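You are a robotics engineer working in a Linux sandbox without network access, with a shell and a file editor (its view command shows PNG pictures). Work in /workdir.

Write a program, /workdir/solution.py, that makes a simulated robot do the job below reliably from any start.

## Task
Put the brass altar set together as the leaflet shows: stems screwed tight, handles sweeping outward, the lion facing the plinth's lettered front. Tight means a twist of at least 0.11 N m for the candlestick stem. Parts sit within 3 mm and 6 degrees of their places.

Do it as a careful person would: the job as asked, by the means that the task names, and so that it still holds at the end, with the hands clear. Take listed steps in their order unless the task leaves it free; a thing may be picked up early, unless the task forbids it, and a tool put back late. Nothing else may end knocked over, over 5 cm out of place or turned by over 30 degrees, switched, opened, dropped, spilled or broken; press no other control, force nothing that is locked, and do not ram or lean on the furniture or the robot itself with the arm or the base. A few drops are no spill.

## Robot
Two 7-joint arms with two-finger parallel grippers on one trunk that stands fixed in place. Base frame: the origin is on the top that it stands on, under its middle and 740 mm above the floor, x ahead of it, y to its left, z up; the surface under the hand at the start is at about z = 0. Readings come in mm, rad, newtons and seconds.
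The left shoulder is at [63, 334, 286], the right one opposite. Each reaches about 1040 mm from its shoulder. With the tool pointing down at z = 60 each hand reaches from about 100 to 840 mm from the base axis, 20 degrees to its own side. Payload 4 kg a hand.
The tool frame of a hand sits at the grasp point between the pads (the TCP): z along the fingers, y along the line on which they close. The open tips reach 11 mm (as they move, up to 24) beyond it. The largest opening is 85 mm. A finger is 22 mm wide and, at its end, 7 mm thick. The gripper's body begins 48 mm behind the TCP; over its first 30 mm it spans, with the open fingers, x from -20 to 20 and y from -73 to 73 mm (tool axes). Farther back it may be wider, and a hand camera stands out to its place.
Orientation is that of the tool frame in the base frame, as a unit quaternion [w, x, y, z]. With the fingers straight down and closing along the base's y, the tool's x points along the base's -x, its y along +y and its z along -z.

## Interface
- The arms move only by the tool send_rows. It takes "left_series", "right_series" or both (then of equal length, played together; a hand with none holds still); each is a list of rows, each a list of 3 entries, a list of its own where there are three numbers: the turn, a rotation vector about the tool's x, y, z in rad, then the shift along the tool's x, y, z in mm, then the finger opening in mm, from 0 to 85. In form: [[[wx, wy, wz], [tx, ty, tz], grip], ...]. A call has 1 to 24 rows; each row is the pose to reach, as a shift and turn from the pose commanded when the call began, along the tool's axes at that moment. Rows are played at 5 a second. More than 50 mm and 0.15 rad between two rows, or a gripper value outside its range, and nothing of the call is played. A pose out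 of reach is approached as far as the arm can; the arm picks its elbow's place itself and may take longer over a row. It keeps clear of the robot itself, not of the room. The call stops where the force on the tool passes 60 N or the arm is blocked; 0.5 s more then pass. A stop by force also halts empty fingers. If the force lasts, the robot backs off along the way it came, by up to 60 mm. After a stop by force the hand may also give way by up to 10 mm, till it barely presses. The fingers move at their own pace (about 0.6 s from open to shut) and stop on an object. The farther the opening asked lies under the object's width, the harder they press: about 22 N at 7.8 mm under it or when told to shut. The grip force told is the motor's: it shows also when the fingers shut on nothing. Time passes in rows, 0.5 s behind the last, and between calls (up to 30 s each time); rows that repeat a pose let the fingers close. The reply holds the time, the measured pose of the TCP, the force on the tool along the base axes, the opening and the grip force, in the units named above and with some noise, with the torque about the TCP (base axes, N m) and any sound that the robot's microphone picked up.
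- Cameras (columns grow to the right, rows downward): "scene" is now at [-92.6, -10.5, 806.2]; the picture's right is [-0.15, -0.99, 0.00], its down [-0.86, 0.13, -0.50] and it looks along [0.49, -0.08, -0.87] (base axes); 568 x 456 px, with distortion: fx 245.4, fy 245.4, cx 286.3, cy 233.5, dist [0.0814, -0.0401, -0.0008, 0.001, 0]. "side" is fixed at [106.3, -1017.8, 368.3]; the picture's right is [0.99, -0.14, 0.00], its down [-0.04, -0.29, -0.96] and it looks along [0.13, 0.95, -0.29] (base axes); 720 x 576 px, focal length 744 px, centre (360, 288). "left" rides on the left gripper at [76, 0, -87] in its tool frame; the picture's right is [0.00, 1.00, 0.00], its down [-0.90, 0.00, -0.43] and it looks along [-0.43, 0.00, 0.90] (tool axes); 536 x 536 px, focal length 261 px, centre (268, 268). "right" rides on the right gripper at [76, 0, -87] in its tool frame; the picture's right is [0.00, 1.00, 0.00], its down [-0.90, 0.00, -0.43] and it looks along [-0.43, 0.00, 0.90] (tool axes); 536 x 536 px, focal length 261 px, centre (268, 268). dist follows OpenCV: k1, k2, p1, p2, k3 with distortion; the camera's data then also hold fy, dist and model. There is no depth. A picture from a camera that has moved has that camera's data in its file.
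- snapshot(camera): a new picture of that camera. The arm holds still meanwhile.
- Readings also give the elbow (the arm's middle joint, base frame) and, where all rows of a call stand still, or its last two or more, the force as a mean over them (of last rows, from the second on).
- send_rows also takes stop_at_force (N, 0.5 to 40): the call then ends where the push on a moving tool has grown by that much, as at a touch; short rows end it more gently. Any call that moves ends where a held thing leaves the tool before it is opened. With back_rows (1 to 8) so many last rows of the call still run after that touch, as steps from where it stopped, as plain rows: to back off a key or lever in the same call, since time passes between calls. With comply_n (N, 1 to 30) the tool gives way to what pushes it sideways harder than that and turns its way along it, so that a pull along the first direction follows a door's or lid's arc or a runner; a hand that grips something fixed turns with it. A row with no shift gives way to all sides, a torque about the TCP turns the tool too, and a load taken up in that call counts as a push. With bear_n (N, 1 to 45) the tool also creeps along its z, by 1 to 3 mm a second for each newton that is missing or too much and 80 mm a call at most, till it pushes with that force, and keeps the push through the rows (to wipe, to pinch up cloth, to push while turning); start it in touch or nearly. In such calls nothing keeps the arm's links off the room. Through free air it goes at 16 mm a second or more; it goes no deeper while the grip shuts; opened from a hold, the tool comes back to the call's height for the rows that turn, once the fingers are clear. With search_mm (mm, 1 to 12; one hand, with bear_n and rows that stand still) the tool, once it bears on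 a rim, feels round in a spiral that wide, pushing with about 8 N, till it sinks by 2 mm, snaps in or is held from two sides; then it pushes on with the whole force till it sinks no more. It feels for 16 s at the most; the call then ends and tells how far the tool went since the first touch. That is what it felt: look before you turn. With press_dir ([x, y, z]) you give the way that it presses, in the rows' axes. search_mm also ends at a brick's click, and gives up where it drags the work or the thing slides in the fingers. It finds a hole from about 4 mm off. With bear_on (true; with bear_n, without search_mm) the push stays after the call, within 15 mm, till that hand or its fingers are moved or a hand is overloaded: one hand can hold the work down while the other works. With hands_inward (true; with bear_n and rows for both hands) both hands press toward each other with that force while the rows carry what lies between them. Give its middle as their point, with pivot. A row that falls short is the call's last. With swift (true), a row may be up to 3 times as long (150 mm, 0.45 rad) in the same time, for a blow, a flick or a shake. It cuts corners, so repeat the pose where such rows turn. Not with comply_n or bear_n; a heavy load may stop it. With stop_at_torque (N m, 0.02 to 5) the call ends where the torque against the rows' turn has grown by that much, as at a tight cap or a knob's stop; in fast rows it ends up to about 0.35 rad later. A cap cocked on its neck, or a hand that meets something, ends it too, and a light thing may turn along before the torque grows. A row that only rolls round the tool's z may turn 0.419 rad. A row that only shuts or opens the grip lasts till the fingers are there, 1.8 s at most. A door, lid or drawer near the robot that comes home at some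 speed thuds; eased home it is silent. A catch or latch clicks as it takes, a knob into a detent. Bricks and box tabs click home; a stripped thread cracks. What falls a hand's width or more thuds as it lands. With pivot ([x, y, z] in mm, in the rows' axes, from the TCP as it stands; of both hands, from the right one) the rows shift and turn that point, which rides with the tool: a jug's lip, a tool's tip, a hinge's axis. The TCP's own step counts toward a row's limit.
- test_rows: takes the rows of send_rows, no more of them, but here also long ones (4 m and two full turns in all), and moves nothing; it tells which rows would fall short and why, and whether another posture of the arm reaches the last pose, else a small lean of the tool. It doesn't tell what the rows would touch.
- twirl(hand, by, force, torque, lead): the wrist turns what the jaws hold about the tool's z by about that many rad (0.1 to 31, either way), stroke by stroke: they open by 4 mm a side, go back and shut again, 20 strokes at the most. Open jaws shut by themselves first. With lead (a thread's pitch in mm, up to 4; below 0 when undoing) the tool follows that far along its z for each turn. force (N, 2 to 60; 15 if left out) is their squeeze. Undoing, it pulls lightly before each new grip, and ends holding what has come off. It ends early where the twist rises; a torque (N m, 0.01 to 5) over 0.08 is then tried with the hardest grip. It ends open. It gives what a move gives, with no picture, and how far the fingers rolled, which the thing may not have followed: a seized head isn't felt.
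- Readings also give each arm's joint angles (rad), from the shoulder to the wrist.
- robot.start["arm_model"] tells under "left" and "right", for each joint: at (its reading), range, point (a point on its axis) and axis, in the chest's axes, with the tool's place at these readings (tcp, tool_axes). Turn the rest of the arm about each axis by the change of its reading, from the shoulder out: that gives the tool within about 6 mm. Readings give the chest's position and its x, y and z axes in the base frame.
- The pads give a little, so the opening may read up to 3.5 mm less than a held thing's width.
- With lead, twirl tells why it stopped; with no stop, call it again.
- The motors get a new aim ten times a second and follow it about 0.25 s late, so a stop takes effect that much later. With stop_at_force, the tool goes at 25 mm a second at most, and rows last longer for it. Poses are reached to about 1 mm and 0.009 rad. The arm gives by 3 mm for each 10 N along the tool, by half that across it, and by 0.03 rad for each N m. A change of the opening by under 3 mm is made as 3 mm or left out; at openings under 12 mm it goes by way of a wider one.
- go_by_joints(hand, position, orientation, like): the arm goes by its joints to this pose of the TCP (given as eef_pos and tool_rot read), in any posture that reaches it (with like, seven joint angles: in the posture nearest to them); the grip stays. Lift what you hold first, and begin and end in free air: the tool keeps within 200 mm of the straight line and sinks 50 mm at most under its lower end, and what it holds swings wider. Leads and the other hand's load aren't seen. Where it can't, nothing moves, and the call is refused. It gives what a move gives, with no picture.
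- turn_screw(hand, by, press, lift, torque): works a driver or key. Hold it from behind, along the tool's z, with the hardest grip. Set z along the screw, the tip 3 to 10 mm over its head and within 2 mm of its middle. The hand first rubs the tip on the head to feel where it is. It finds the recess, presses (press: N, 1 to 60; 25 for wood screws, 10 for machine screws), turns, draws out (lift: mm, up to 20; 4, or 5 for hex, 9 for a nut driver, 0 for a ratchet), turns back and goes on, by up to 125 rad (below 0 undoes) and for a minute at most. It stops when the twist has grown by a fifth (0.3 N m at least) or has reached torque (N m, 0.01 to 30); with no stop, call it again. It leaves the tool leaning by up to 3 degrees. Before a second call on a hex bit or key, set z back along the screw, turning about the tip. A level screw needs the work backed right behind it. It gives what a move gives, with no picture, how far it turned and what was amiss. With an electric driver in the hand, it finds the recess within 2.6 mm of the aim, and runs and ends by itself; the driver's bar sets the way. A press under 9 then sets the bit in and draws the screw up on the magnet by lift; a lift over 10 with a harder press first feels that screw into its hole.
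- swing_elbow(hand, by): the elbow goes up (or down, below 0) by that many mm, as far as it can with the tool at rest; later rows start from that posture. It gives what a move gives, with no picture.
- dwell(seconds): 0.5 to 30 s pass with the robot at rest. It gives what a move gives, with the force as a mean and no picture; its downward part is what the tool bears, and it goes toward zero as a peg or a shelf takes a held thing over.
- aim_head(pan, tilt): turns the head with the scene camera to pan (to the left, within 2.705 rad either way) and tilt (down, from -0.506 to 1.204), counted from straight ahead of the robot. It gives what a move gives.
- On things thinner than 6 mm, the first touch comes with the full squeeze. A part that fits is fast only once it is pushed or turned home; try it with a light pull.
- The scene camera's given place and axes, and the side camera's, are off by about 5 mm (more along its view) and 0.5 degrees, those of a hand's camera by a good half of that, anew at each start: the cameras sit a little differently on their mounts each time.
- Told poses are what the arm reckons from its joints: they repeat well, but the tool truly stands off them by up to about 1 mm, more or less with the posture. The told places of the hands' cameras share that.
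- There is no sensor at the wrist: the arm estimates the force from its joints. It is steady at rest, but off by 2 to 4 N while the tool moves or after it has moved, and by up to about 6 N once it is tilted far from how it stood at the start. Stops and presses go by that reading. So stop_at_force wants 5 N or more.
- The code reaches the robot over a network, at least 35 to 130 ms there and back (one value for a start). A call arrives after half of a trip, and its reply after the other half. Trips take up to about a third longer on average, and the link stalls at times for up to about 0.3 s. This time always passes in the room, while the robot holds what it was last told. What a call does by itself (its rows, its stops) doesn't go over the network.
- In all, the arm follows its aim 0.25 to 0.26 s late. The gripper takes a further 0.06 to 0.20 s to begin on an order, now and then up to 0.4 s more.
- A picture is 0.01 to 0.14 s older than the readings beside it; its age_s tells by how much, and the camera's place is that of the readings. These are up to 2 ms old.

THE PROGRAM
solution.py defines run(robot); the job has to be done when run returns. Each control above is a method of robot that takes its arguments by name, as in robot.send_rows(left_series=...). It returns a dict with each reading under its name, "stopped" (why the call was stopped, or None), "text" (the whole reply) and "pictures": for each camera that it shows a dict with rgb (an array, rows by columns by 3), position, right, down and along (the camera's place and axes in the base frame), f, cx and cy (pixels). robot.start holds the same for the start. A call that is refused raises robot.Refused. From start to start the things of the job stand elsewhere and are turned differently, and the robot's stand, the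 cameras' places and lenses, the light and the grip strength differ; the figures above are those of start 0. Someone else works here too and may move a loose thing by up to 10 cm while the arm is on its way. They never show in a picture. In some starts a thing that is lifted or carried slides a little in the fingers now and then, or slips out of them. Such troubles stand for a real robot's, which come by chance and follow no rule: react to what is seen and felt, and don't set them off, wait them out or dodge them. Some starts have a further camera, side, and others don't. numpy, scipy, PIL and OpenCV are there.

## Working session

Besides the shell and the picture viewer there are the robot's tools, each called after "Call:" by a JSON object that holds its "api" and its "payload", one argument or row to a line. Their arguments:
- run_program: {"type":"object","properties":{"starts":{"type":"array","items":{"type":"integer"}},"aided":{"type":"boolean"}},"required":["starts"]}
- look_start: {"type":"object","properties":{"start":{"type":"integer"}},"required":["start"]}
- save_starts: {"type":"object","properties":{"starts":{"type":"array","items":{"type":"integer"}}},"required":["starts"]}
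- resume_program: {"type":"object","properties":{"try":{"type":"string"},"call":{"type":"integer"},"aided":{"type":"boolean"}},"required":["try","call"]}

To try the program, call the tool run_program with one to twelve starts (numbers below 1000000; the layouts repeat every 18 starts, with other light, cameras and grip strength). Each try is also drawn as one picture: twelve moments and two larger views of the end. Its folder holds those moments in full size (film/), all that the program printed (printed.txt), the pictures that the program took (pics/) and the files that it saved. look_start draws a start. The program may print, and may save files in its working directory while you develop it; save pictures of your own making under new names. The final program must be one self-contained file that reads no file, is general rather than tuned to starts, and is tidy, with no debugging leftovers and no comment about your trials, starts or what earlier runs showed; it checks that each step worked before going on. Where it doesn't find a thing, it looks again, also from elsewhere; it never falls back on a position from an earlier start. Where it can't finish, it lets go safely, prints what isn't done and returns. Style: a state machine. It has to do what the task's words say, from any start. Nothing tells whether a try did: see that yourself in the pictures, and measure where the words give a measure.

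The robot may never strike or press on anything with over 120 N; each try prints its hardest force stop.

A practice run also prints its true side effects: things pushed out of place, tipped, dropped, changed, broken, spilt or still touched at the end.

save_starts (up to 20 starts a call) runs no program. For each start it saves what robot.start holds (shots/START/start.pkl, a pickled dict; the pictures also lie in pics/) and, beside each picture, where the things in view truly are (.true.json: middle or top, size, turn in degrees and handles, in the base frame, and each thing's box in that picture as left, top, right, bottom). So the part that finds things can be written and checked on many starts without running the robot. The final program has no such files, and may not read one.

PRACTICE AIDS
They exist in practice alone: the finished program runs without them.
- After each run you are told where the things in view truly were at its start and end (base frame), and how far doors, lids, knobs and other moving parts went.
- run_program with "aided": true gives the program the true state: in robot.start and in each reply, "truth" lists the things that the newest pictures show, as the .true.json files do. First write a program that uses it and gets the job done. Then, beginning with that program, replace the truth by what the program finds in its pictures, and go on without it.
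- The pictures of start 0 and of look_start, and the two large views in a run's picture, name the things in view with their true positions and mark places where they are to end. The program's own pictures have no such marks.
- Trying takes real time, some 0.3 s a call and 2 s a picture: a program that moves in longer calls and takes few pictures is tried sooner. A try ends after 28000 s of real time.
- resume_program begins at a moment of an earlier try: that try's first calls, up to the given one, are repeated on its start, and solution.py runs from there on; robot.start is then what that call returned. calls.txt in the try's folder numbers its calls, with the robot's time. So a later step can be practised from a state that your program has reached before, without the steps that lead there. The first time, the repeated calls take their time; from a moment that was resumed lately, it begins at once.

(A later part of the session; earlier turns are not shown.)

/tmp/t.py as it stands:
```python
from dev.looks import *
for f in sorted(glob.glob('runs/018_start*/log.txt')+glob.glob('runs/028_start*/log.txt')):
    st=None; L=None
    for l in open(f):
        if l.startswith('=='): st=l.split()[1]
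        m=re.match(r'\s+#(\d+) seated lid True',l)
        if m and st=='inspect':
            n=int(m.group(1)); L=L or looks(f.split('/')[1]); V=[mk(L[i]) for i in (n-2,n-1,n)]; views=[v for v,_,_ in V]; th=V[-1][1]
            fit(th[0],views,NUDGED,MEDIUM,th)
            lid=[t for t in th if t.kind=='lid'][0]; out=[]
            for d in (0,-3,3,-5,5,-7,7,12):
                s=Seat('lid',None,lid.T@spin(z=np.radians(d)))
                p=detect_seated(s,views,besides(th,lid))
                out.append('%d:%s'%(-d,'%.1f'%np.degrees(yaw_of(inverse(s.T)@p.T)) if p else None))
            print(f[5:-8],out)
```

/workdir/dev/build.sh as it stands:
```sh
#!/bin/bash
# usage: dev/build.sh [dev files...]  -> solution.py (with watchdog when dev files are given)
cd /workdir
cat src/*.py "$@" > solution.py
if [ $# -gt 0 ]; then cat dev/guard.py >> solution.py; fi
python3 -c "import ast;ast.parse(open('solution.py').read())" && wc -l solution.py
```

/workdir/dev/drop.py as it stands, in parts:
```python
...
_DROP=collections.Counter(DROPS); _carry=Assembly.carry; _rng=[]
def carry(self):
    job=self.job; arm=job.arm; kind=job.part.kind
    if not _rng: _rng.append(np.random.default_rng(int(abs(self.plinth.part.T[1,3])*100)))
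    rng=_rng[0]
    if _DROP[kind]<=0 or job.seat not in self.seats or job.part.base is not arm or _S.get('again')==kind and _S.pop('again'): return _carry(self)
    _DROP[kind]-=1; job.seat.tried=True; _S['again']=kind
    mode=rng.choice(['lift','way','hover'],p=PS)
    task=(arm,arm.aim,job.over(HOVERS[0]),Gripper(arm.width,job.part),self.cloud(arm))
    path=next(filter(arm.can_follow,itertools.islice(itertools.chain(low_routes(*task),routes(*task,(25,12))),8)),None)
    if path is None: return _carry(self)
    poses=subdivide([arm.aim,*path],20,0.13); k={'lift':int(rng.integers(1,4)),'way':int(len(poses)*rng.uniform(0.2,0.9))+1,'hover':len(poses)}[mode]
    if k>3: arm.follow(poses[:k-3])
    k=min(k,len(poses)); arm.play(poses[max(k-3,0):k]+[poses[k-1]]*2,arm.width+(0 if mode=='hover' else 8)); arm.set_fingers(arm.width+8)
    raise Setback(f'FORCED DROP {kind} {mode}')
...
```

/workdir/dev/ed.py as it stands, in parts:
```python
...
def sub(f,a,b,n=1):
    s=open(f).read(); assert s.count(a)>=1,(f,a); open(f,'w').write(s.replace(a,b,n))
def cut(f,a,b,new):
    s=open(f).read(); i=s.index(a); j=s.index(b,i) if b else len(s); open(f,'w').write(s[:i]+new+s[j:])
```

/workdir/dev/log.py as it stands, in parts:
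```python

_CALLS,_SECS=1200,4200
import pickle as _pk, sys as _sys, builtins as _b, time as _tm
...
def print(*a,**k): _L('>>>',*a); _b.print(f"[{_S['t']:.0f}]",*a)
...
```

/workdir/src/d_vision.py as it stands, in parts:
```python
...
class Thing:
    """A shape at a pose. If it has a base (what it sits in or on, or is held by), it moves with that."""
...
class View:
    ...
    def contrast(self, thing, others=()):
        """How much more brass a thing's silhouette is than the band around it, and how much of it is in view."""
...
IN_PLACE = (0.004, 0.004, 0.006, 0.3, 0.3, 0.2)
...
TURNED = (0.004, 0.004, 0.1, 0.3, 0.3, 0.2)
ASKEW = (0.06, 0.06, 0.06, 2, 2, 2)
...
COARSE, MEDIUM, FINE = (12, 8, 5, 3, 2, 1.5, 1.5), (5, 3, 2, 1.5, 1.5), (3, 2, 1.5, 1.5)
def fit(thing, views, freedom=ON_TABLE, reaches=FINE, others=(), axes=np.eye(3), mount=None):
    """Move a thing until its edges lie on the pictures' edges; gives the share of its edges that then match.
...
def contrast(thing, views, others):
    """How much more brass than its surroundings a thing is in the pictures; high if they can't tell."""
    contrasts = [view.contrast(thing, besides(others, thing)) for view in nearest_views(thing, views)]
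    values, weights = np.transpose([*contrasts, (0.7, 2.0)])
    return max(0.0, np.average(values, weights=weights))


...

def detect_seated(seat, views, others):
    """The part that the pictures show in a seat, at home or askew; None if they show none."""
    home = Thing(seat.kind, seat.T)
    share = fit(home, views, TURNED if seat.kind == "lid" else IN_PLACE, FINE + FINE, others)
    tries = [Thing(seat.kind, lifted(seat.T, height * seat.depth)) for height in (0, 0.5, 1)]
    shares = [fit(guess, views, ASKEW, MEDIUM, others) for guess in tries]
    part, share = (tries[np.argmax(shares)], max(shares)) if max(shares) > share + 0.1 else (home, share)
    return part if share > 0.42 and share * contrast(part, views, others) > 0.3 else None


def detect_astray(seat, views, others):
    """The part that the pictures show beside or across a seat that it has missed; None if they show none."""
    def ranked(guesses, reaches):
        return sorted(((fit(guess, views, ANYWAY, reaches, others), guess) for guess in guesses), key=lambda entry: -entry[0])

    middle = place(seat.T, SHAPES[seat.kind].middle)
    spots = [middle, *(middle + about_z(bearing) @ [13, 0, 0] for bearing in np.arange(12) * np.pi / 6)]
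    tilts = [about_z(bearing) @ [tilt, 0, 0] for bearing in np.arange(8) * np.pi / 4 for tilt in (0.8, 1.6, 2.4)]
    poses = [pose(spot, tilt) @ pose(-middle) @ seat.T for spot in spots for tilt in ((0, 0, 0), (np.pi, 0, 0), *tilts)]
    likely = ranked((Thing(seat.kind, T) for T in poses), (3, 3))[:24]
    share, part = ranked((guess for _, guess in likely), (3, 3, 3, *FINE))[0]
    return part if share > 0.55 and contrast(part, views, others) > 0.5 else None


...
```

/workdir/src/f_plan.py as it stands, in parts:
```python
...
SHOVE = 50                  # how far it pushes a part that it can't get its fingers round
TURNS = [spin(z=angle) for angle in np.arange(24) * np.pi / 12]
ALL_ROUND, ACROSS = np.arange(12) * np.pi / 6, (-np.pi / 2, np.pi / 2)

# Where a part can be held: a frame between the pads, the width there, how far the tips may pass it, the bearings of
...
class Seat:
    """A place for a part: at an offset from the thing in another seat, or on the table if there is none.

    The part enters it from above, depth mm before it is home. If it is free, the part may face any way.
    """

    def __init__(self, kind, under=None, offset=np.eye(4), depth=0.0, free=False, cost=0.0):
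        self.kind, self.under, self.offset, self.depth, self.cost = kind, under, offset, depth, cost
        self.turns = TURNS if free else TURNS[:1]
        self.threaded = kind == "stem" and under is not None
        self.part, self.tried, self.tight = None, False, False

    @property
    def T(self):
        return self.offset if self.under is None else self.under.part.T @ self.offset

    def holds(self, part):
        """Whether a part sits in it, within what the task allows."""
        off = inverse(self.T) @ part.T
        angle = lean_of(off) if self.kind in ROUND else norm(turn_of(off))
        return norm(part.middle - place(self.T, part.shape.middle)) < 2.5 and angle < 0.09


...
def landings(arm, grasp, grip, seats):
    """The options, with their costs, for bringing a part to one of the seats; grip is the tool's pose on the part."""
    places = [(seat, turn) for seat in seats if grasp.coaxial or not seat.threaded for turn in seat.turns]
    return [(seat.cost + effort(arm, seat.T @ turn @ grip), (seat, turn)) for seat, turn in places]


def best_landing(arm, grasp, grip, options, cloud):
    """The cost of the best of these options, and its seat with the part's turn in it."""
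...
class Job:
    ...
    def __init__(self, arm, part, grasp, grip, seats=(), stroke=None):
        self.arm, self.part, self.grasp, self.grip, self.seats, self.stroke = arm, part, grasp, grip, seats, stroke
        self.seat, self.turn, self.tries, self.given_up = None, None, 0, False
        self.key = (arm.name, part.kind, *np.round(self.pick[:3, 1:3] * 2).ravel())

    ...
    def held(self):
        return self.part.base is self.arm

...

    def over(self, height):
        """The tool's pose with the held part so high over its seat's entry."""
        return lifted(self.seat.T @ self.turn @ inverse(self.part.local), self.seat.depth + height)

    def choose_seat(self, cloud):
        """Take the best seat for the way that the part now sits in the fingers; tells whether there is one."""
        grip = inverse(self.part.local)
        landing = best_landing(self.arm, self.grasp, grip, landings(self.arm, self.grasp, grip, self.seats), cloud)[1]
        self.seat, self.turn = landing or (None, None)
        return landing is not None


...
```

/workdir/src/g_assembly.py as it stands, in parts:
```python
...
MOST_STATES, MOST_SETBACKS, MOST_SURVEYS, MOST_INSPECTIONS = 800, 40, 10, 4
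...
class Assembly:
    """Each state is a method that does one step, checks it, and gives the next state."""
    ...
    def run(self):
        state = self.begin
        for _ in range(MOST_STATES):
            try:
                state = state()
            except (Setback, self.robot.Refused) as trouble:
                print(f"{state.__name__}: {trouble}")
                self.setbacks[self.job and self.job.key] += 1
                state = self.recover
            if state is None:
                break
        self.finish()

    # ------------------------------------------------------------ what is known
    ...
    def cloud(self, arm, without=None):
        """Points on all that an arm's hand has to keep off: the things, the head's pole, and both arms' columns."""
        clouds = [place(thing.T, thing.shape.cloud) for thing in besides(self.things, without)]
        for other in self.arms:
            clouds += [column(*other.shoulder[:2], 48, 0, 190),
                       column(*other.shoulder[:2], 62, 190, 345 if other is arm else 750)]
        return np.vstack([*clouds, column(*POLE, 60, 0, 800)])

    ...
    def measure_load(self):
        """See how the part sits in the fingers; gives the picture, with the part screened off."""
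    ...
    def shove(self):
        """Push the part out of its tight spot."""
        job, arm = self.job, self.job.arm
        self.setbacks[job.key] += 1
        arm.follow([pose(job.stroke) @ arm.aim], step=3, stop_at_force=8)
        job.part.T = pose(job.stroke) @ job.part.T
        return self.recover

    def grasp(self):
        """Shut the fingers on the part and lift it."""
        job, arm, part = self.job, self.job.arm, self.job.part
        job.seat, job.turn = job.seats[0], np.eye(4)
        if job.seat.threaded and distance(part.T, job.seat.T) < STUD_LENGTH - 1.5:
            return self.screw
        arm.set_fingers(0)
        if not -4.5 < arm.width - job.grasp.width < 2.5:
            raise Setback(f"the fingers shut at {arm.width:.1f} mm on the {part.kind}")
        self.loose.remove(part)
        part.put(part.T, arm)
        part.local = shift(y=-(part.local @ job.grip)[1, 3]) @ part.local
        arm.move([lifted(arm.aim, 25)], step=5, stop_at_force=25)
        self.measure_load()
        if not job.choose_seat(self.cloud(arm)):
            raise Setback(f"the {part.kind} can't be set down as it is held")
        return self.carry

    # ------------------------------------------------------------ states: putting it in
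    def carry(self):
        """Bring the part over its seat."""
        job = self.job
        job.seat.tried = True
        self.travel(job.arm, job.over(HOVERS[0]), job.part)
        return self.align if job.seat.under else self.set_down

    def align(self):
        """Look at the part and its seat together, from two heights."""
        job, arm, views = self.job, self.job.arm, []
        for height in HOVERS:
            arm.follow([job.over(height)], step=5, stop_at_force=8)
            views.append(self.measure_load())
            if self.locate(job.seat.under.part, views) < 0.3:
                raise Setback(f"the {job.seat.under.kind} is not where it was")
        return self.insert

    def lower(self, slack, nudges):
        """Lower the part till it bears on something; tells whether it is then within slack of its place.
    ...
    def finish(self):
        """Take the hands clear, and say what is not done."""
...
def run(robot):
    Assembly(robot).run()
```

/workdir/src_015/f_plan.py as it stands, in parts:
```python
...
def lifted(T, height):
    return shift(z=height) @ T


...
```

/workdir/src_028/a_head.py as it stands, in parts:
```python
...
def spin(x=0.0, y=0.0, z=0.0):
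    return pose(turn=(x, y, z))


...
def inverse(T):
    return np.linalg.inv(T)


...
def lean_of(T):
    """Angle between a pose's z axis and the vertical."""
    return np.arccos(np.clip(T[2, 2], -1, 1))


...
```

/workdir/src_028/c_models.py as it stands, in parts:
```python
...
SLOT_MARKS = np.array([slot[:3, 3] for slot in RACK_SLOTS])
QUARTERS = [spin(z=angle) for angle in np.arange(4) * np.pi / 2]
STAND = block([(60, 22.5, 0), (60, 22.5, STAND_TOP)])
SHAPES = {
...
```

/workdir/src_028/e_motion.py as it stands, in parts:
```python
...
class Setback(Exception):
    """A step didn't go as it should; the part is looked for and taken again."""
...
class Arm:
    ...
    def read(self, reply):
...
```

```bash
cd /workdir; python3 - <<'EOF'
exec(open('dev/ed.py').read())
sub('src/d_vision.py','''    tries = [Thing(seat.kind, lifted(seat.T, height * seat.depth)) for height in (0, 0.5, 1)]
''','''    tries = [Thing(seat.kind, lifted(seat.T, height * seat.depth)) for height in (0, 0.5, 1)]
    tries += [Thing("lid", seat.T @ spin(z=yaw)) for yaw in (-0.4, -0.2, 0.2, 0.4) if seat.kind == "lid"]
''')
sub('src/f_plan.py','angle < 0.09','angle < 0.08')
EOF
bash dev/build.sh; sed -i 's/for d in (0,-3,3,-5,5,-7,7,12)/for d in (0,-5,5,-9,9,-12,12,20,-20,35,45)/' /tmp/t.py; python3 - <<EOF
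exec(open('/tmp/t.py').read())
EOF
```

```text
2008 solution.py
018_start21 ['0:0.1', '5:4.9', '-5:-4.7', '9:8.8', '-9:-8.5', '12:11.6', '-12:-6.4', '-20:-20.6', '20:18.0', '-35:-2.4', '-45:0.2']
018_start22 ['0:0.3', '5:4.9', '-5:-4.4', '9:8.7', '-9:-7.8', '12:12.1', '-12:-11.7', '-20:-19.9', '20:21.0', '-35:-25.8', '-45:0.1']
018_start23 ['0:-0.0', '5:3.8', '-5:-4.6', '9:7.6', '-9:-8.2', '12:12.2', '-12:-11.6', '-20:-20.4', '20:20.6', '-35:-24.8', '-45:-0.3']
018_start29 ['0:-0.7', '5:4.1', '-5:-5.7', '9:7.9', '-9:-9.1', '12:11.2', '-12:-12.8', '-20:-20.8', '20:19.6', '-35:-25.4', '-45:-1.0']
018_start30 ['0:-0.5', '5:4.2', '-5:-4.8', '9:8.0', '-9:-8.4', '12:10.9', '-12:-11.5', '-20:-20.7', '20:18.1', '-35:-1.6', '-45:-0.1']
018_start31 ['0:0.3', '5:5.2', '-5:-4.6', '9:9.0', '-9:-8.7', '12:12.1', '-12:-11.9', '-20:-20.3', '20:20.2', '-35:-4.1', '-45:0.1']
028_start46 ['0:-0.7', '5:4.0', '-5:-5.5', '9:7.7', '-9:-9.4', '12:10.4', '-12:-12.7', '-20:-20.5', '20:19.4', '-35:-31.8', '-45:-0.9']
028_start47 ['0:0.3', '5:5.2', '-5:-4.5', '9:8.7', '-9:-8.4', '12:12.3', '-12:-10.8', '-20:-20.0', '20:20.5', '-35:-24.5', '-45:0.1']
```

```bash
cd /workdir; python3 - <<'EOF'
exec(open('dev/ed.py').read())
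cut('src/d_vision.py','def detect_seated','def detect_astray','''def detect_seated(seat, views, others):
    """The part that the pictures show in a seat, at home, askew or (the lid) turned; None if they show none."""
    def attempt(T, freedom, reaches, handicap):
        guess = Thing(seat.kind, T)
        share = fit(guess, views, freedom, reaches, others)
        return share - handicap, share, guess

    lid = seat.kind == "lid"
    attempts = [attempt(seat.T, TURNED if lid else IN_PLACE, FINE + FINE, 0)]
    attempts += [attempt(lifted(seat.T, height * seat.depth), ASKEW, MEDIUM, 0.1) for height in (0, 0.5, 1)]
    attempts += [attempt(seat.T @ turn, TURNED, FINE + FINE, 0.03) for turn in TURNS[1:] if lid]
    _, share, part = max(attempts, key=lambda entry: entry[0])
    return part if share > 0.42 and share * contrast(part, views, others) > 0.3 else None


''')
sub('src/f_plan.py','TURNS = [spin(z=angle) for angle in np.arange(24) * np.pi / 12]\n','')
sub('src/c_models.py','QUARTERS = [spin(z=angle) for angle in np.arange(4) * np.pi / 2]\n','TURNS = [spin(z=angle) for angle in np.arange(24) * np.pi / 12]\nQUARTERS = TURNS[::6]\n')
EOF
bash dev/build.sh; sed -i 's/for d in (0,-5,5,-9,9,-12,12,20,-20,35,45)/for d in (0,-5,8,-12,35,45,-90,180)/' /tmp/t.py; python3 - <<EOF
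exec(open('/tmp/t.py').read())
EOF
```

```text
2012 solution.py
018_start21 ['0:0.1', '5:4.9', '-8:-7.2', '12:11.6', '-35:-34.7', '-45:-44.9', '90:90.1', '-180:-179.9']
018_start22 ['0:0.3', '5:4.9', '-8:-7.1', '12:12.5', '-35:-34.4', '-45:-44.7', '90:90.3', '-180:-179.7']
018_start23 ['0:-0.0', '5:3.8', '-8:-7.1', '12:12.3', '-35:-34.6', '-45:-45.0', '90:90.0', '-180:180.0']
018_start29 ['0:-0.7', '5:4.1', '-8:-8.6', '12:11.3', '-35:-36.0', '-45:-46.9', '90:88.1', '-180:178.1']
018_start30 ['0:-0.5', '5:4.2', '-8:-7.6', '12:10.9', '-35:-34.8', '-45:-45.5', '90:89.5', '-180:179.5']
018_start31 ['0:0.3', '5:5.2', '-8:-7.5', '12:12.4', '-35:-34.6', '-45:-44.7', '90:90.3', '-180:-179.7']
028_start46 ['0:-0.7', '5:4.0', '-8:-8.4', '12:10.4', '-35:-36.2', '-45:-46.6', '90:88.4', '-180:178.4']
028_start47 ['0:0.3', '5:5.2', '-8:-7.3', '12:12.6', '-35:-34.5', '-45:-44.7', '90:90.3', '-180:-179.7']
```

```bash
cd /workdir; python3 - <<'EOF'
exec(open('dev/ed.py').read())
f='src/f_plan.py'
sub(f,'self.seat, self.turn, self.tries, self.given_up = None, None, 0, False','self.seat, self.turn, self.hold, self.tries, self.given_up = None, None, grip, 0, False')
sub(f,'''    def over(self, height):''','''    @property
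    def swung(self):
        """Whether the part has turned in the fingers since its seat was chosen."""
        return lean_of(self.hold @ self.part.local) > 0.15

    def over(self, height):''')
sub(f,'''        grip = inverse(self.part.local)
        landing = best_landing(self.arm, self.grasp, grip, landings(self.arm, self.grasp, grip, self.seats), cloud)[1]
''','''        self.hold = inverse(self.part.local)
        options = landings(self.arm, self.grasp, self.hold, self.seats)
        landing = best_landing(self.arm, self.grasp, self.hold, options, cloud)[1]
''')
g='src/g_assembly.py'
sub(g,'''        if not -4.5 < arm.width - job.grasp.width < 2.5:''','''        if not max(3, job.grasp.width - 6.5) < arm.width < job.grasp.width + 2.5:''')
sub(g,'''        self.measure_load()
        if not job.choose_seat(self.cloud(arm)):
            raise Setback(f"the {part.kind} can't be set down as it is held")
        return self.carry
''','''        self.measure_load()
        return self.carry
''')
sub(g,'''        """Bring the part over its seat."""
        job = self.job
''','''        """Bring the part over the seat that suits the way it is held."""
        job = self.job
        if not job.choose_seat(self.cloud(job.arm)):
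            raise Setback(f"the {job.part.kind} can't be set down as it is held")
''')
sub(g,'''            views.append(self.measure_load())
''','''            views.append(self.measure_load())
            if job.swung:
                return self.carry
''')
sub(g,'''        self.setbacks[job.key] += 1
        self.measure_load()
        self.lower(3, (0, 0))
''','''        self.setbacks[job.key] += 1
        self.measure_load()
        if job.swung and not job.given_up:
            return self.carry
        self.lower(3, (0, 0))
''')
sub(g,'''        state = self.begin
        for _ in range(MOST_STATES):
            try:
                state = state()
            except (Setback, self.robot.Refused) as trouble:
                print(f"{state.__name__}: {trouble}")
                self.setbacks[self.job and self.job.key] += 1
                state = self.recover
            if state is None:
                break
        self.finish()
''','''        state = self.begin
        for _ in range(MOST_STATES):
            try:
                state = state()
            except (Setback, ValueError, self.robot.Refused) as trouble:
                print(f"{state.__name__}: {trouble}")
                self.setbacks[self.job and self.job.key] += 1
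                state = self.recover
            if state is None:
                break
''')
sub(g,'''    Assembly(robot).run()''','''    assembly = Assembly(robot)
    try:
        assembly.run()
    finally:
        assembly.finish()''')
sub('dev/drop.py',"    if _DROP[kind]<=0 or","    job.choose_seat(self.cloud(arm))\n    if _DROP[kind]<=0 or")
EOF
cat dev/guard.py; python3 -c "
import numpy as np; print(np.linalg.LinAlgError.__mro__)"; bash dev/build.sh dev/log.py
```

```text
import time as _time
class _Stop(BaseException): pass
class _Guard:
    def __init__(s,r,calls,secs): s._r=r; s._n=0; s._t=_time.time(); s._calls=calls; s._secs=secs; s.start=r.start; s.Refused=r.Refused
    def __getattr__(s,k):
        f=getattr(s._r,k)
        def call(*a,**kw):
            s._n+=1
            if s._n>s._calls or _time.time()-s._t>s._secs: raise _Stop(f'WATCHDOG after {s._n} calls')
            return f(*a,**kw)
        return call
_run=run
def run(robot):
    import signal,threading
    g=_Guard(robot,_CALLS,_SECS)
    def alarm(*a): raise _Stop('WATCHDOG alarm')
    try: signal.signal(signal.SIGALRM,alarm); signal.alarm(_SECS+60)
    except Exception as e: print('no alarm',e)
    try: _run(g)
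    except _Stop as e: print(e)
    try: signal.alarm(0)
    except Exception: pass
    print('real time',round(_time.time()-g._t),'cpu',round(_time.process_time()),'calls',g._n)
(<class 'numpy.linalg.LinAlgError'>, <class 'ValueError'>, <class 'Exception'>, <class 'BaseException'>, <class 'object'>)
2144 solution.py
```

```bash
cd /workdir; sed -i 's/_CALLS,_SECS=1200,4200/_CALLS,_SECS=1600,5000/' dev/log.py; bash dev/build.sh dev/log.py
```

```text
2144 solution.py
```

Call:
{"api": "run_program", "payload": {
  "starts": [54,55,56,57,58,59,60,61,62,63,64,65],
  "aided": true
}}

```text
start 54: the program ran to its end; ended at 1252 s after 527 calls; force stops 0; side effects: none; picture: runs/029_start54/film.png
truly, at the start (base frame, mm): altar plinth middle [359.0, -72.0, 31.0], turned -99.0 degrees; brass urn middle [384.0, -323.0, 51.0], turned 83.0 degrees; urn handle middle [201.0, -356.0, 45.0], turned -85.0 degrees; urn handle middle [207.0, -421.0, 45.0], turned -85.0 degrees; lion lid middle [251.0, -515.0, 32.0], turned -164.0 degrees; drip pan middle [114.0, 21.0, 7.0], turned -19.0 degrees; candle socket middle [213.0, 2.0, 16.0], turned -122.0 degrees; drip pan middle [281.0, 387.0, 7.0], turned -90.0 degrees; candle socket middle [218.0, 107.0, 16.0], turned -123.0 degrees; candlestick stem middle [333.0, 225.0, 14.0], turned -103.0 degrees; candlestick stem middle [275.0, -390.0, 45.0], turned -127.0 degrees; gift box leaflet middle [551.0, -430.0, 133.0], turned 90.0 degrees; red gift box lid flap middle [530.0, -50.0, 2.0], turned to -0.0 degrees (shut 90.0, open 0.0); xylophone leaflet middle [559.0, -870.0, 133.0], turned -90.0 degrees; teal banded bamboo tube middle [335.0, -829.0, 9.0], turned -90.0 degrees; red gift box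 lid middle [597.0, -50.0, 2.0], turned to -0.0 degrees (shut 90.0, open 0.0)
truly, at the end (base frame, mm): altar plinth middle [359.0, -72.0, 31.0], turned -99.0 degrees; brass urn middle [359.0, -72.0, 65.0], turned -99.0 degrees; urn handle middle [369.0, -17.0, 117.0], turned 81.0 degrees; urn handle middle [351.0, -128.0, 117.0], turned -99.0 degrees; lion lid middle [360.0, -72.0, 140.0], turned -97.0 degrees; drip pan middle [341.0, -180.0, 135.0], turned 107.0 degrees; candle socket middle [377.0, 37.0, 147.0], turned -76.0 degrees; drip pan middle [377.0, 37.0, 135.0], turned 81.0 degrees; candle socket middle [341.0, -180.0, 147.0], turned 148.0 degrees; candlestick stem middle [377.0, 37.0, 97.0], turned -52.0 degrees; candlestick stem middle [342.0, -181.0, 97.0], turned -56.0 degrees
truly, parts that move: red gift box lid flap turns from 90 (shut) to 0 (open) degrees: -0 at the start, -0 to -0 on the way, -0 at the end; red gift box lid turns from 90 (shut) to 0 (open) degrees: -0 at the start, -0 to -0 on the way, -0 at the end; red gift box right lid wing turns from 90 (shut) to 0 (open) degrees: 0 at the start, 0 to 0 on the way, 0 at the end; red gift box left lid wing turns from 90 (shut) to 0 (open) degrees: 0 at the start, 0 to 0 on the way, 0 at the end; red gift box back wall turns from 90 (shut) to 0 (open) degrees: -0 at the start, -0 to -0 on the way, -0 at the end; red gift box left back ear turns from 90 (shut) to 0 (open) degrees: 0 at the start, 0 to 0 on the way, 0 at the end; red gift box right back ear turns from 90 (shut) to 0 (open) degrees: 0 at the start, 0 to 0 on the way, 0 at the end
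[558] carry: the right hand was stopped: stopped in row 20 (right hand): the arm was blocked (upper arm on something outside); the commanded pose is now the measured one
[558] (stem at [367. 216.  87.] bottom 40, grasped at t=545)
[562] carry: the right hand was stopped: stopped in row 3 (right hand): the arm was blocked (upper arm on something outside); the commanded pose is now the measured one
[562] (stem at [366. 214. 108.] bottom 61, grasped at t=559)
[1038] the handle seems to be out of place
[1252] the altar set is together
[1252] real time 1760 cpu 161 calls 527

start 55: the program ran to its end; ended at 1027 s after 403 calls; force stops 0; side effects: none; picture: runs/029_start55/film.png
truly, at the start (base frame, mm): altar plinth middle [368.0, 109.0, 31.0], turned -90.0 degrees; brass urn middle [369.0, -136.0, 51.0], turned -72.0 degrees; urn handle middle [300.0, -263.0, 45.0], turned -73.0 degrees; urn handle middle [319.0, -325.0, 45.0], turned -73.0 degrees; lion lid middle [263.0, -57.0, 32.0], turned -178.0 degrees; drip pan middle [201.0, 64.0, 7.0], turned 33.0 degrees; candle socket middle [267.0, 236.0, 16.0], turned 77.0 degrees; drip pan middle [273.0, 592.0, 7.0], turned -147.0 degrees; candle socket middle [272.0, 326.0, 16.0], turned -45.0 degrees; candlestick stem middle [274.0, 402.0, 14.0], turned -27.0 degrees; candlestick stem middle [386.0, -275.0, 45.0], turned -67.0 degrees; gift box leaflet middle [551.0, -280.0, 133.0], turned 90.0 degrees; red gift box lid flap middle [530.0, 100.0, 2.0], turned to -0.0 degrees (shut 90.0, open 0.0); red gift box right lid wing middle [595.0, 194.0, 2.0], turned to 0.0 degrees (shut 90.0, open 0.0); red gift box lid middle [597.0, 100.0, 2.0], turned to -0.0 degrees (shut 90.0, open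 0.0); altar set leaflet middle [576.0, 477.0, 133.0], turned -81.0 degrees
truly, at the end (base frame, mm): altar plinth middle [367.0, 109.0, 31.0], turned -90.0 degrees; brass urn middle [367.0, 109.0, 65.0], turned -90.0 degrees; urn handle middle [367.0, 53.0, 117.0], turned -90.0 degrees; urn handle middle [367.0, 165.0, 117.0], turned 90.0 degrees; lion lid middle [367.0, 108.0, 140.0], turned -90.0 degrees; drip pan middle [367.0, -1.0, 135.0], turned 16.0 degrees; candle socket middle [367.0, -1.0, 147.0], turned 112.0 degrees; drip pan middle [368.0, 219.0, 135.0], turned 107.0 degrees; candle socket middle [368.0, 219.0, 147.0], turned -17.0 degrees; candlestick stem middle [368.0, 219.0, 97.0], turned -84.0 degrees; candlestick stem middle [367.0, -1.0, 97.0], turned 42.0 degrees; pink banded bamboo tube middle [320.0, -775.0, 9.0], turned -90.0 degrees; teal banded bamboo tube middle [335.0, -679.0, 9.0], turned -90.0 degrees; orange banded bamboo tube middle [335.0, -727.0, 9.0], turned -90.0 degrees
truly, parts that move: red gift box lid flap turns from 90 (shut) to 0 (open) degrees: -0 at the start, -0 to -0 on the way, -0 at the end; red gift box right lid wing turns from 90 (shut) to 0 (open) degrees: 0 at the start, 0 to 0 on the way, 0 at the end; red gift box lid turns from 90 (shut) to 0 (open) degrees: -0 at the start, -0 to -0 on the way, -0 at the end; red gift box left lid wing turns from 90 (shut) to 0 (open) degrees: 0 at the start, 0 to 0 on the way, 0 at the end; red gift box right back ear turns from 90 (shut) to 0 (open) degrees: 0 at the start, 0 to 0 on the way, 0 at the end; red gift box back wall turns from 90 (shut) to 0 (open) degrees: -0 at the start, -0 to -0 on the way, -0 at the end; red gift box left back ear turns from 90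 (shut) to 0 (open) degrees: 0 at the start, 0 to 0 on the way, 0 at the end
[268] (handle slid 2)
[1027] the altar set is together
[1027] real time 1395 cpu 136 calls 403

start 56: the program ran to its end; ended at 961 s after 366 calls; force stops 0; side effects: none; picture: runs/029_start56/film.png
truly, at the start (base frame, mm): altar plinth middle [373.0, 111.0, 31.0], turned 96.0 degrees; brass urn middle [379.0, -145.0, 51.0], turned -70.0 degrees; urn handle middle [251.0, -95.0, 45.0], turned -76.0 degrees; urn handle middle [267.0, -157.0, 45.0], turned -76.0 degrees; lion lid middle [195.0, 60.0, 32.0], turned -110.0 degrees; drip pan middle [422.0, 388.0, 7.0], turned -176.0 degrees; candle socket middle [342.0, 302.0, 16.0], turned 22.0 degrees; drip pan middle [243.0, 540.0, 7.0], turned 173.0 degrees; candle socket middle [287.0, 463.0, 16.0], turned 166.0 degrees; candlestick stem middle [197.0, 287.0, 45.0], turned -74.0 degrees; candlestick stem middle [347.0, -264.0, 45.0], turned -72.0 degrees; altar set leaflet middle [577.0, 464.0, 133.0], turned -89.0 degrees; red gift box right lid wing middle [595.0, 194.0, 2.0], turned to 0.0 degrees (shut 90.0, open 0.0); handle stand middle [259.0, -126.0, 10.0], turned -76.0 degrees; red gift box lid flap middle [530.0, 100.0, 2.0], turned to -0.0 degrees (shut 90.0, open 0.0); red gift box right back ear middle [670.0, 207.0, 2.0], turned to 0.0 degrees (shut 90.0, open 0.0)
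truly, at the end (base frame, mm): altar plinth middle [373.0, 110.0, 31.0], turned 96.0 degrees; brass urn middle [374.0, 110.0, 65.0], turned 95.0 degrees; urn handle middle [378.0, 55.0, 117.0], turned -86.0 degrees; urn handle middle [368.0, 166.0, 117.0], turned 95.0 degrees; lion lid middle [374.0, 110.0, 140.0], turned 95.0 degrees; drip pan middle [384.0, 1.0, 135.0], turned 114.0 degrees; candle socket middle [363.0, 220.0, 147.0], turned -152.0 degrees; drip pan middle [363.0, 220.0, 135.0], turned -91.0 degrees; candle socket middle [384.0, 1.0, 147.0], turned 82.0 degrees; candlestick stem middle [384.0, 1.0, 97.0], turned -78.0 degrees; candlestick stem middle [363.0, 220.0, 97.0], turned -138.0 degrees; pink banded bamboo tube middle [320.0, -775.0, 9.0], turned -90.0 degrees; teal banded bamboo tube middle [335.0, -679.0, 9.0], turned -90.0 degrees; orange banded bamboo tube middle [335.0, -727.0, 9.0], turned -90.0 degrees
truly, parts that move: red gift box right lid wing turns from 90 (shut) to 0 (open) degrees: 0 at the start, 0 to 0 on the way, 0 at the end; red gift box lid flap turns from 90 (shut) to 0 (open) degrees: -0 at the start, -0 to -0 on the way, -0 at the end; red gift box right back ear turns from 90 (shut) to 0 (open) degrees: 0 at the start, 0 to 0 on the way, 0 at the end; red gift box lid turns from 90 (shut) to 0 (open) degrees: -0 at the start, -0 to -0 on the way, -0 at the end; red gift box left lid wing turns from 90 (shut) to 0 (open) degrees: 0 at the start, 0 to 0 on the way, 0 at the end; red gift box left back ear turns from 90 (shut) to 0 (open) degrees: 0 at the start, 0 to 0 on the way, 0 at the end; red gift box back wall turns from 90 (shut) to 0 (open) degrees: -0 at the start, -0 to -0 on the way, -0 at the end
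[960] the altar set is together
[960] real time 1418 cpu 133 calls 366

start 57: the program ran to its end; ended at 1517 s after 646 calls; force stops 0; side effects: none; picture: runs/029_start57/film.png
truly, at the start (base frame, mm): altar plinth middle [310.0, -50.0, 31.0], turned -90.0 degrees; brass urn middle [325.0, -300.0, 51.0], turned -70.0 degrees; urn handle middle [199.0, -373.0, 45.0], turned -84.0 degrees; urn handle middle [206.0, -438.0, 45.0], turned -84.0 degrees; lion lid middle [188.0, -173.0, 32.0], turned -25.0 degrees; drip pan middle [342.0, 191.0, 7.0], turned -105.0 degrees; candle socket middle [194.0, -99.0, 16.0], turned -128.0 degrees; drip pan middle [192.0, 161.0, 7.0], turned 99.0 degrees; candle socket middle [231.0, 375.0, 16.0], turned 111.0 degrees; candlestick stem middle [108.0, 202.0, 14.0], turned 123.0 degrees; candlestick stem middle [316.0, -410.0, 45.0], turned -79.0 degrees; gift box leaflet middle [501.0, -430.0, 133.0], turned 90.0 degrees; red gift box right lid wing middle [545.0, 44.0, 2.0], turned to 0.0 degrees (shut 90.0, open 0.0); red gift box lid middle [547.0, -50.0, 2.0], turned to -0.0 degrees (shut 90.0, open 0.0); red gift box right back ear middle [620.0, 57.0, 2.0], turned to 0.0 degrees (shut 90.0, open 0.0); red gift box lid flap middle [480.0, -50.0, 2.0], turned to -0.0 degrees (shut 90.0, open 0.0)
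truly, at the end (base frame, mm): altar plinth middle [309.0, -50.0, 31.0], turned -90.0 degrees; brass urn middle [309.0, -50.0, 65.0], turned -90.0 degrees; urn handle middle [309.0, 6.0, 117.0], turned 90.0 degrees; urn handle middle [310.0, -106.0, 117.0], turned -87.0 degrees; lion lid middle [309.0, -51.0, 140.0], turned -90.0 degrees; drip pan middle [309.0, 59.0, 135.0], turned -90.0 degrees; candle socket middle [309.0, 59.0, 147.0], turned 126.0 degrees; drip pan middle [310.0, -160.0, 135.0], turned 62.0 degrees; candle socket middle [309.0, -160.0, 147.0], turned 35.0 degrees; candlestick stem middle [309.0, 60.0, 97.0], turned 143.0 degrees; candlestick stem middle [310.0, -160.0, 97.0], turned 22.0 degrees; teal banded bamboo tube middle [285.0, -829.0, 9.0], turned -90.0 degrees
truly, parts that move: red gift box right lid wing turns from 90 (shut) to 0 (open) degrees: 0 at the start, 0 to 0 on the way, 0 at the end; red gift box lid turns from 90 (shut) to 0 (open) degrees: -0 at the start, -0 to -0 on the way, -0 at the end; red gift box right back ear turns from 90 (shut) to 0 (open) degrees: 0 at the start, 0 to 0 on the way, 0 at the end; red gift box lid flap turns from 90 (shut) to 0 (open) degrees: -0 at the start, -0 to -0 on the way, -0 at the end; red gift box back wall turns from 90 (shut) to 0 (open) degrees: -0 at the start, -0 to -0 on the way, -0 at the end; red gift box left lid wing turns from 90 (shut) to 0 (open) degrees: 0 at the start, 0 to 0 on the way, 0 at the end; red gift box left back ear turns from 90 (shut) to 0 (open) degrees: 0 at the start, 0 to 0 on the way, 0 at the end
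[325] (lid slid 3)
[538] (stem slid 14)
[709] (stem slid 2)
[872] carry: the right hand was stopped: stopped in row 7 (right hand): the held thing left the tool; the commanded pose is now the measured one
[872] (pan at [140.  86.  34.] bottom 28, grasped at t=866)
[1036] carry: the left hand was stopped: stopped in row 6 (left hand): the held thing left the tool; the commanded pose is now the measured one
[1036] (socket at [198. -31.  44.] bottom 28, grasped at t=1030)
[1197] (socket slid 2)
[1426] the lid seems to be out of place
[1448] the lid is in its seat, but not home
[1517] the altar set is together
[1517] real time 2013 cpu 240 calls 646

start 58: the program ran to its end; ended at 1671 s after 760 calls; force stops 0; side effects: none; picture: runs/029_start58/film.png
truly, at the start (base frame, mm): altar plinth middle [349.0, -58.0, 31.0], turned -96.0 degrees; brass urn middle [185.0, -140.0, 51.0], turned -180.0 degrees; urn handle middle [260.0, -339.0, 45.0], turned -110.0 degrees; urn handle middle [238.0, -400.0, 45.0], turned -110.0 degrees; lion lid middle [296.0, -512.0, 32.0], turned 37.0 degrees; drip pan middle [390.0, 183.0, 7.0], turned -68.0 degrees; candle socket middle [482.0, 61.0, 16.0], turned 22.0 degrees; drip pan middle [135.0, 22.0, 7.0], turned 81.0 degrees; candle socket middle [327.0, 216.0, 16.0], turned 178.0 degrees; candlestick stem middle [203.0, 124.0, 14.0], turned 55.0 degrees; candlestick stem middle [355.0, -316.0, 45.0], turned -58.0 degrees; gift box leaflet middle [551.0, -430.0, 133.0], turned 90.0 degrees; red gift box lid flap middle [530.0, -50.0, 2.0], turned to -0.0 degrees (shut 90.0, open 0.0); red gift box lid middle [597.0, -50.0, 2.0], turned to -0.0 degrees (shut 90.0, open 0.0); red gift box right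 lid wing middle [595.0, 44.0, 2.0], turned to 0.0 degrees (shut 90.0, open 0.0); red gift box left lid wing middle [595.0, -145.0, 2.0], turned to 0.0 degrees (shut 90.0, open 0.0)
truly, at the end (base frame, mm): altar plinth middle [349.0, -57.0, 31.0], turned -96.0 degrees; brass urn middle [349.0, -57.0, 65.0], turned -95.0 degrees; urn handle middle [353.0, -1.0, 117.0], turned 87.0 degrees; urn handle middle [344.0, -112.0, 117.0], turned -94.0 degrees; lion lid middle [349.0, -56.0, 140.0], turned -99.0 degrees; drip pan middle [361.0, 52.0, 135.0], turned -105.0 degrees; candle socket middle [361.0, 52.0, 147.0], turned -14.0 degrees; drip pan middle [338.0, -166.0, 135.0], turned 75.0 degrees; candle socket middle [338.0, -166.0, 147.0], turned 150.0 degrees; candlestick stem middle [338.0, -167.0, 97.0], turned -46.0 degrees; candlestick stem middle [361.0, 52.0, 97.0], turned 93.0 degrees
truly, parts that move: red gift box lid flap turns from 90 (shut) to 0 (open) degrees: -0 at the start, -0 to -0 on the way, -0 at the end; red gift box lid turns from 90 (shut) to 0 (open) degrees: -0 at the start, -0 to -0 on the way, -0 at the end; red gift box right lid wing turns from 90 (shut) to 0 (open) degrees: 0 at the start, 0 to 0 on the way, 0 at the end; red gift box left lid wing turns from 90 (shut) to 0 (open) degrees: 0 at the start, 0 to 0 on the way, 0 at the end; red gift box back wall turns from 90 (shut) to 0 (open) degrees: -0 at the start, -0 to -0 on the way, -0 at the end; red gift box left back ear turns from 90 (shut) to 0 (open) degrees: 0 at the start, 0 to 0 on the way, 0 at the end; red gift box right back ear turns from 90 (shut) to 0 (open) degrees: 0 at the start, 0 to 0 on the way, 0 at the end
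[228] (handle slid 2)
[264] (handle slid 3)
[273] (handle slid 2)
[279] (handle slid 2)
[333] (search handle)
[384] (lid slid 2)
[399] (lid slid 5)
[686] (stem slid 4)
[949] (socket slid 2)
[1101] (socket slid 2)
[1170] the handle seems to be out of place
[1316] approach: the handle is not where it was
[1393] (handle slid 3)
[1464] the handle seems to be out of place
[1671] the altar set is together
[1671] real time 2138 cpu 205 calls 760

start 59: the program ran to its end; ended at 1374 s after 542 calls; force stops 0; side effects: none; picture: runs/029_start59/film.png
truly, at the start (base frame, mm): altar plinth middle [368.0, -60.0, 31.0], turned -90.0 degrees; brass urn middle [370.0, -311.0, 51.0], turned -70.0 degrees; urn handle middle [226.0, -347.0, 45.0], turned -90.0 degrees; urn handle middle [226.0, -412.0, 45.0], turned -90.0 degrees; lion lid middle [135.0, -60.0, 32.0], turned 94.0 degrees; drip pan middle [318.0, 151.0, 7.0], turned 16.0 degrees; candle socket middle [266.0, -7.0, 16.0], turned 108.0 degrees; drip pan middle [168.0, 19.0, 7.0], turned -160.0 degrees; candle socket middle [140.0, 276.0, 16.0], turned -62.0 degrees; candlestick stem middle [353.0, 228.0, 14.0], turned -176.0 degrees; candlestick stem middle [363.0, -427.0, 45.0], turned -104.0 degrees; red gift box lid middle [597.0, -50.0, 2.0], turned to -0.0 degrees (shut 90.0, open 0.0); gift box leaflet middle [551.0, -430.0, 133.0], turned 90.0 degrees; red gift box lid flap middle [530.0, -50.0, 2.0], turned to -0.0 degrees (shut 90.0, open 0.0); red gift box right lid wing middle [595.0, 44.0, 2.0], turned to 0.0 degrees (shut 90.0, open 0.0); red gift box back wall middle [669.0, -50.0, 2.0], turned to -0.0 degrees (shut 90.0, open 0.0)
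truly, at the end (base frame, mm): altar plinth middle [368.0, -60.0, 31.0], turned -90.0 degrees; brass urn middle [367.0, -60.0, 65.0], turned -90.0 degrees; urn handle middle [368.0, -5.0, 117.0], turned 89.0 degrees; urn handle middle [367.0, -117.0, 117.0], turned -90.0 degrees; lion lid middle [367.0, -60.0, 140.0], turned -91.0 degrees; drip pan middle [368.0, 50.0, 135.0], turned 16.0 degrees; candle socket middle [368.0, 50.0, 147.0], turned -158.0 degrees; drip pan middle [367.0, -170.0, 135.0], turned -175.0 degrees; candle socket middle [367.0, -170.0, 147.0], turned 129.0 degrees; candlestick stem middle [368.0, 50.0, 97.0], turned -133.0 degrees; candlestick stem middle [367.0, -170.0, 97.0], turned -141.0 degrees
truly, parts that move: red gift box lid turns from 90 (shut) to 0 (open) degrees: -0 at the start, -0 to -0 on the way, -0 at the end; red gift box lid flap turns from 90 (shut) to 0 (open) degrees: -0 at the start, -0 to -0 on the way, -0 at the end; red gift box right lid wing turns from 90 (shut) to 0 (open) degrees: 0 at the start, 0 to 0 on the way, 0 at the end; red gift box back wall turns from 90 (shut) to 0 (open) degrees: -0 at the start, -0 to -0 on the way, -0 at the end; red gift box right back ear turns from 90 (shut) to 0 (open) degrees: 0 at the start, 0 to 0 on the way, 0 at the end; red gift box left lid wing turns from 90 (shut) to 0 (open) degrees: 0 at the start, 0 to 0 on the way, 0 at the end; red gift box left back ear turns from 90 (shut) to 0 (open) degrees: 0 at the start, 0 to 0 on the way, 0 at the end
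[170] (urn slid 4)
[363] grasp: the right hand was stopped: stopped in row 6 (right hand): the held thing left the tool; the commanded pose is now the measured one
[363] (stem at [ 364. -427.   69.] bottom 24, grasped at t=361)
[519] (stem slid 2)
[704] grasp: the right hand was stopped: stopped in row 5 (right hand): the held thing left the tool; the commanded pose is now the measured one
[704] (stem at [ 419. -431.   35.] bottom 21, grasped at t=702)
[1374] the altar set is together
[1374] real time 1994 cpu 251 calls 542

start 60: the program ran to its end; ended at 1260 s after 524 calls; force stops 0; side effects: none; picture: runs/029_start60/film.png
truly, at the start (base frame, mm): altar plinth middle [319.0, -10.0, 31.0], turned 6.0 degrees; brass urn middle [320.0, -200.0, 51.0], turned -81.0 degrees; urn handle middle [164.0, -335.0, 45.0], turned -85.0 degrees; urn handle middle [169.0, -400.0, 45.0], turned -85.0 degrees; lion lid middle [266.0, -509.0, 32.0], turned -46.0 degrees; drip pan middle [314.0, 152.0, 7.0], turned -13.0 degrees; candle socket middle [288.0, 352.0, 16.0], turned 71.0 degrees; drip pan middle [178.0, 159.0, 7.0], turned -36.0 degrees; candle socket middle [438.0, 127.0, 16.0], turned -75.0 degrees; candlestick stem middle [351.0, 270.0, 14.0], turned -115.0 degrees; candlestick stem middle [319.0, -367.0, 14.0], turned -128.0 degrees; gift box leaflet middle [551.0, -380.0, 133.0], turned 90.0 degrees; red gift box lid flap middle [530.0, 0.0, 2.0], turned to -0.0 degrees (shut 90.0, open 0.0); red gift box lid middle [597.0, 0.0, 2.0], turned to -0.0 degrees (shut 90.0, open 0.0); red gift box right lid wing middle [595.0, 94.0, 2.0], turned to 0.0 degrees (shut 90.0, open 0.0); red gift box back wall middle [669.0, 0.0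, 2.0], turned to -0.0 degrees (shut 90.0, open 0.0)
truly, at the end (base frame, mm): altar plinth middle [319.0, -11.0, 31.0], turned 6.0 degrees; brass urn middle [319.0, -10.0, 65.0], turned 6.0 degrees; urn handle middle [263.0, -17.0, 117.0], turned -172.0 degrees; urn handle middle [375.0, -5.0, 117.0], turned 3.0 degrees; lion lid middle [319.0, -10.0, 140.0], turned 6.0 degrees; drip pan middle [209.0, -22.0, 135.0], turned -37.0 degrees; candle socket middle [209.0, -22.0, 147.0], turned 55.0 degrees; drip pan middle [428.0, 1.0, 135.0], turned -73.0 degrees; candle socket middle [428.0, 1.0, 147.0], turned -90.0 degrees; candlestick stem middle [428.0, 1.0, 97.0], turned 145.0 degrees; candlestick stem middle [209.0, -22.0, 97.0], turned -95.0 degrees
truly, parts that move: red gift box lid flap turns from 90 (shut) to 0 (open) degrees: -0 at the start, -0 to -0 on the way, -0 at the end; red gift box lid turns from 90 (shut) to 0 (open) degrees: -0 at the start, -0 to -0 on the way, -0 at the end; red gift box right lid wing turns from 90 (shut) to 0 (open) degrees: 0 at the start, 0 to 0 on the way, 0 at the end; red gift box back wall turns from 90 (shut) to 0 (open) degrees: -0 at the start, -0 to -0 on the way, -0 at the end; red gift box left lid wing turns from 90 (shut) to 0 (open) degrees: 0 at the start, 0 to 0 on the way, 0 at the end; red gift box left back ear turns from 90 (shut) to 0 (open) degrees: 0 at the start, 0 to 0 on the way, 0 at the end; red gift box right back ear turns from 90 (shut) to 0 (open) degrees: 0 at the start, 0 to 0 on the way, 0 at the end
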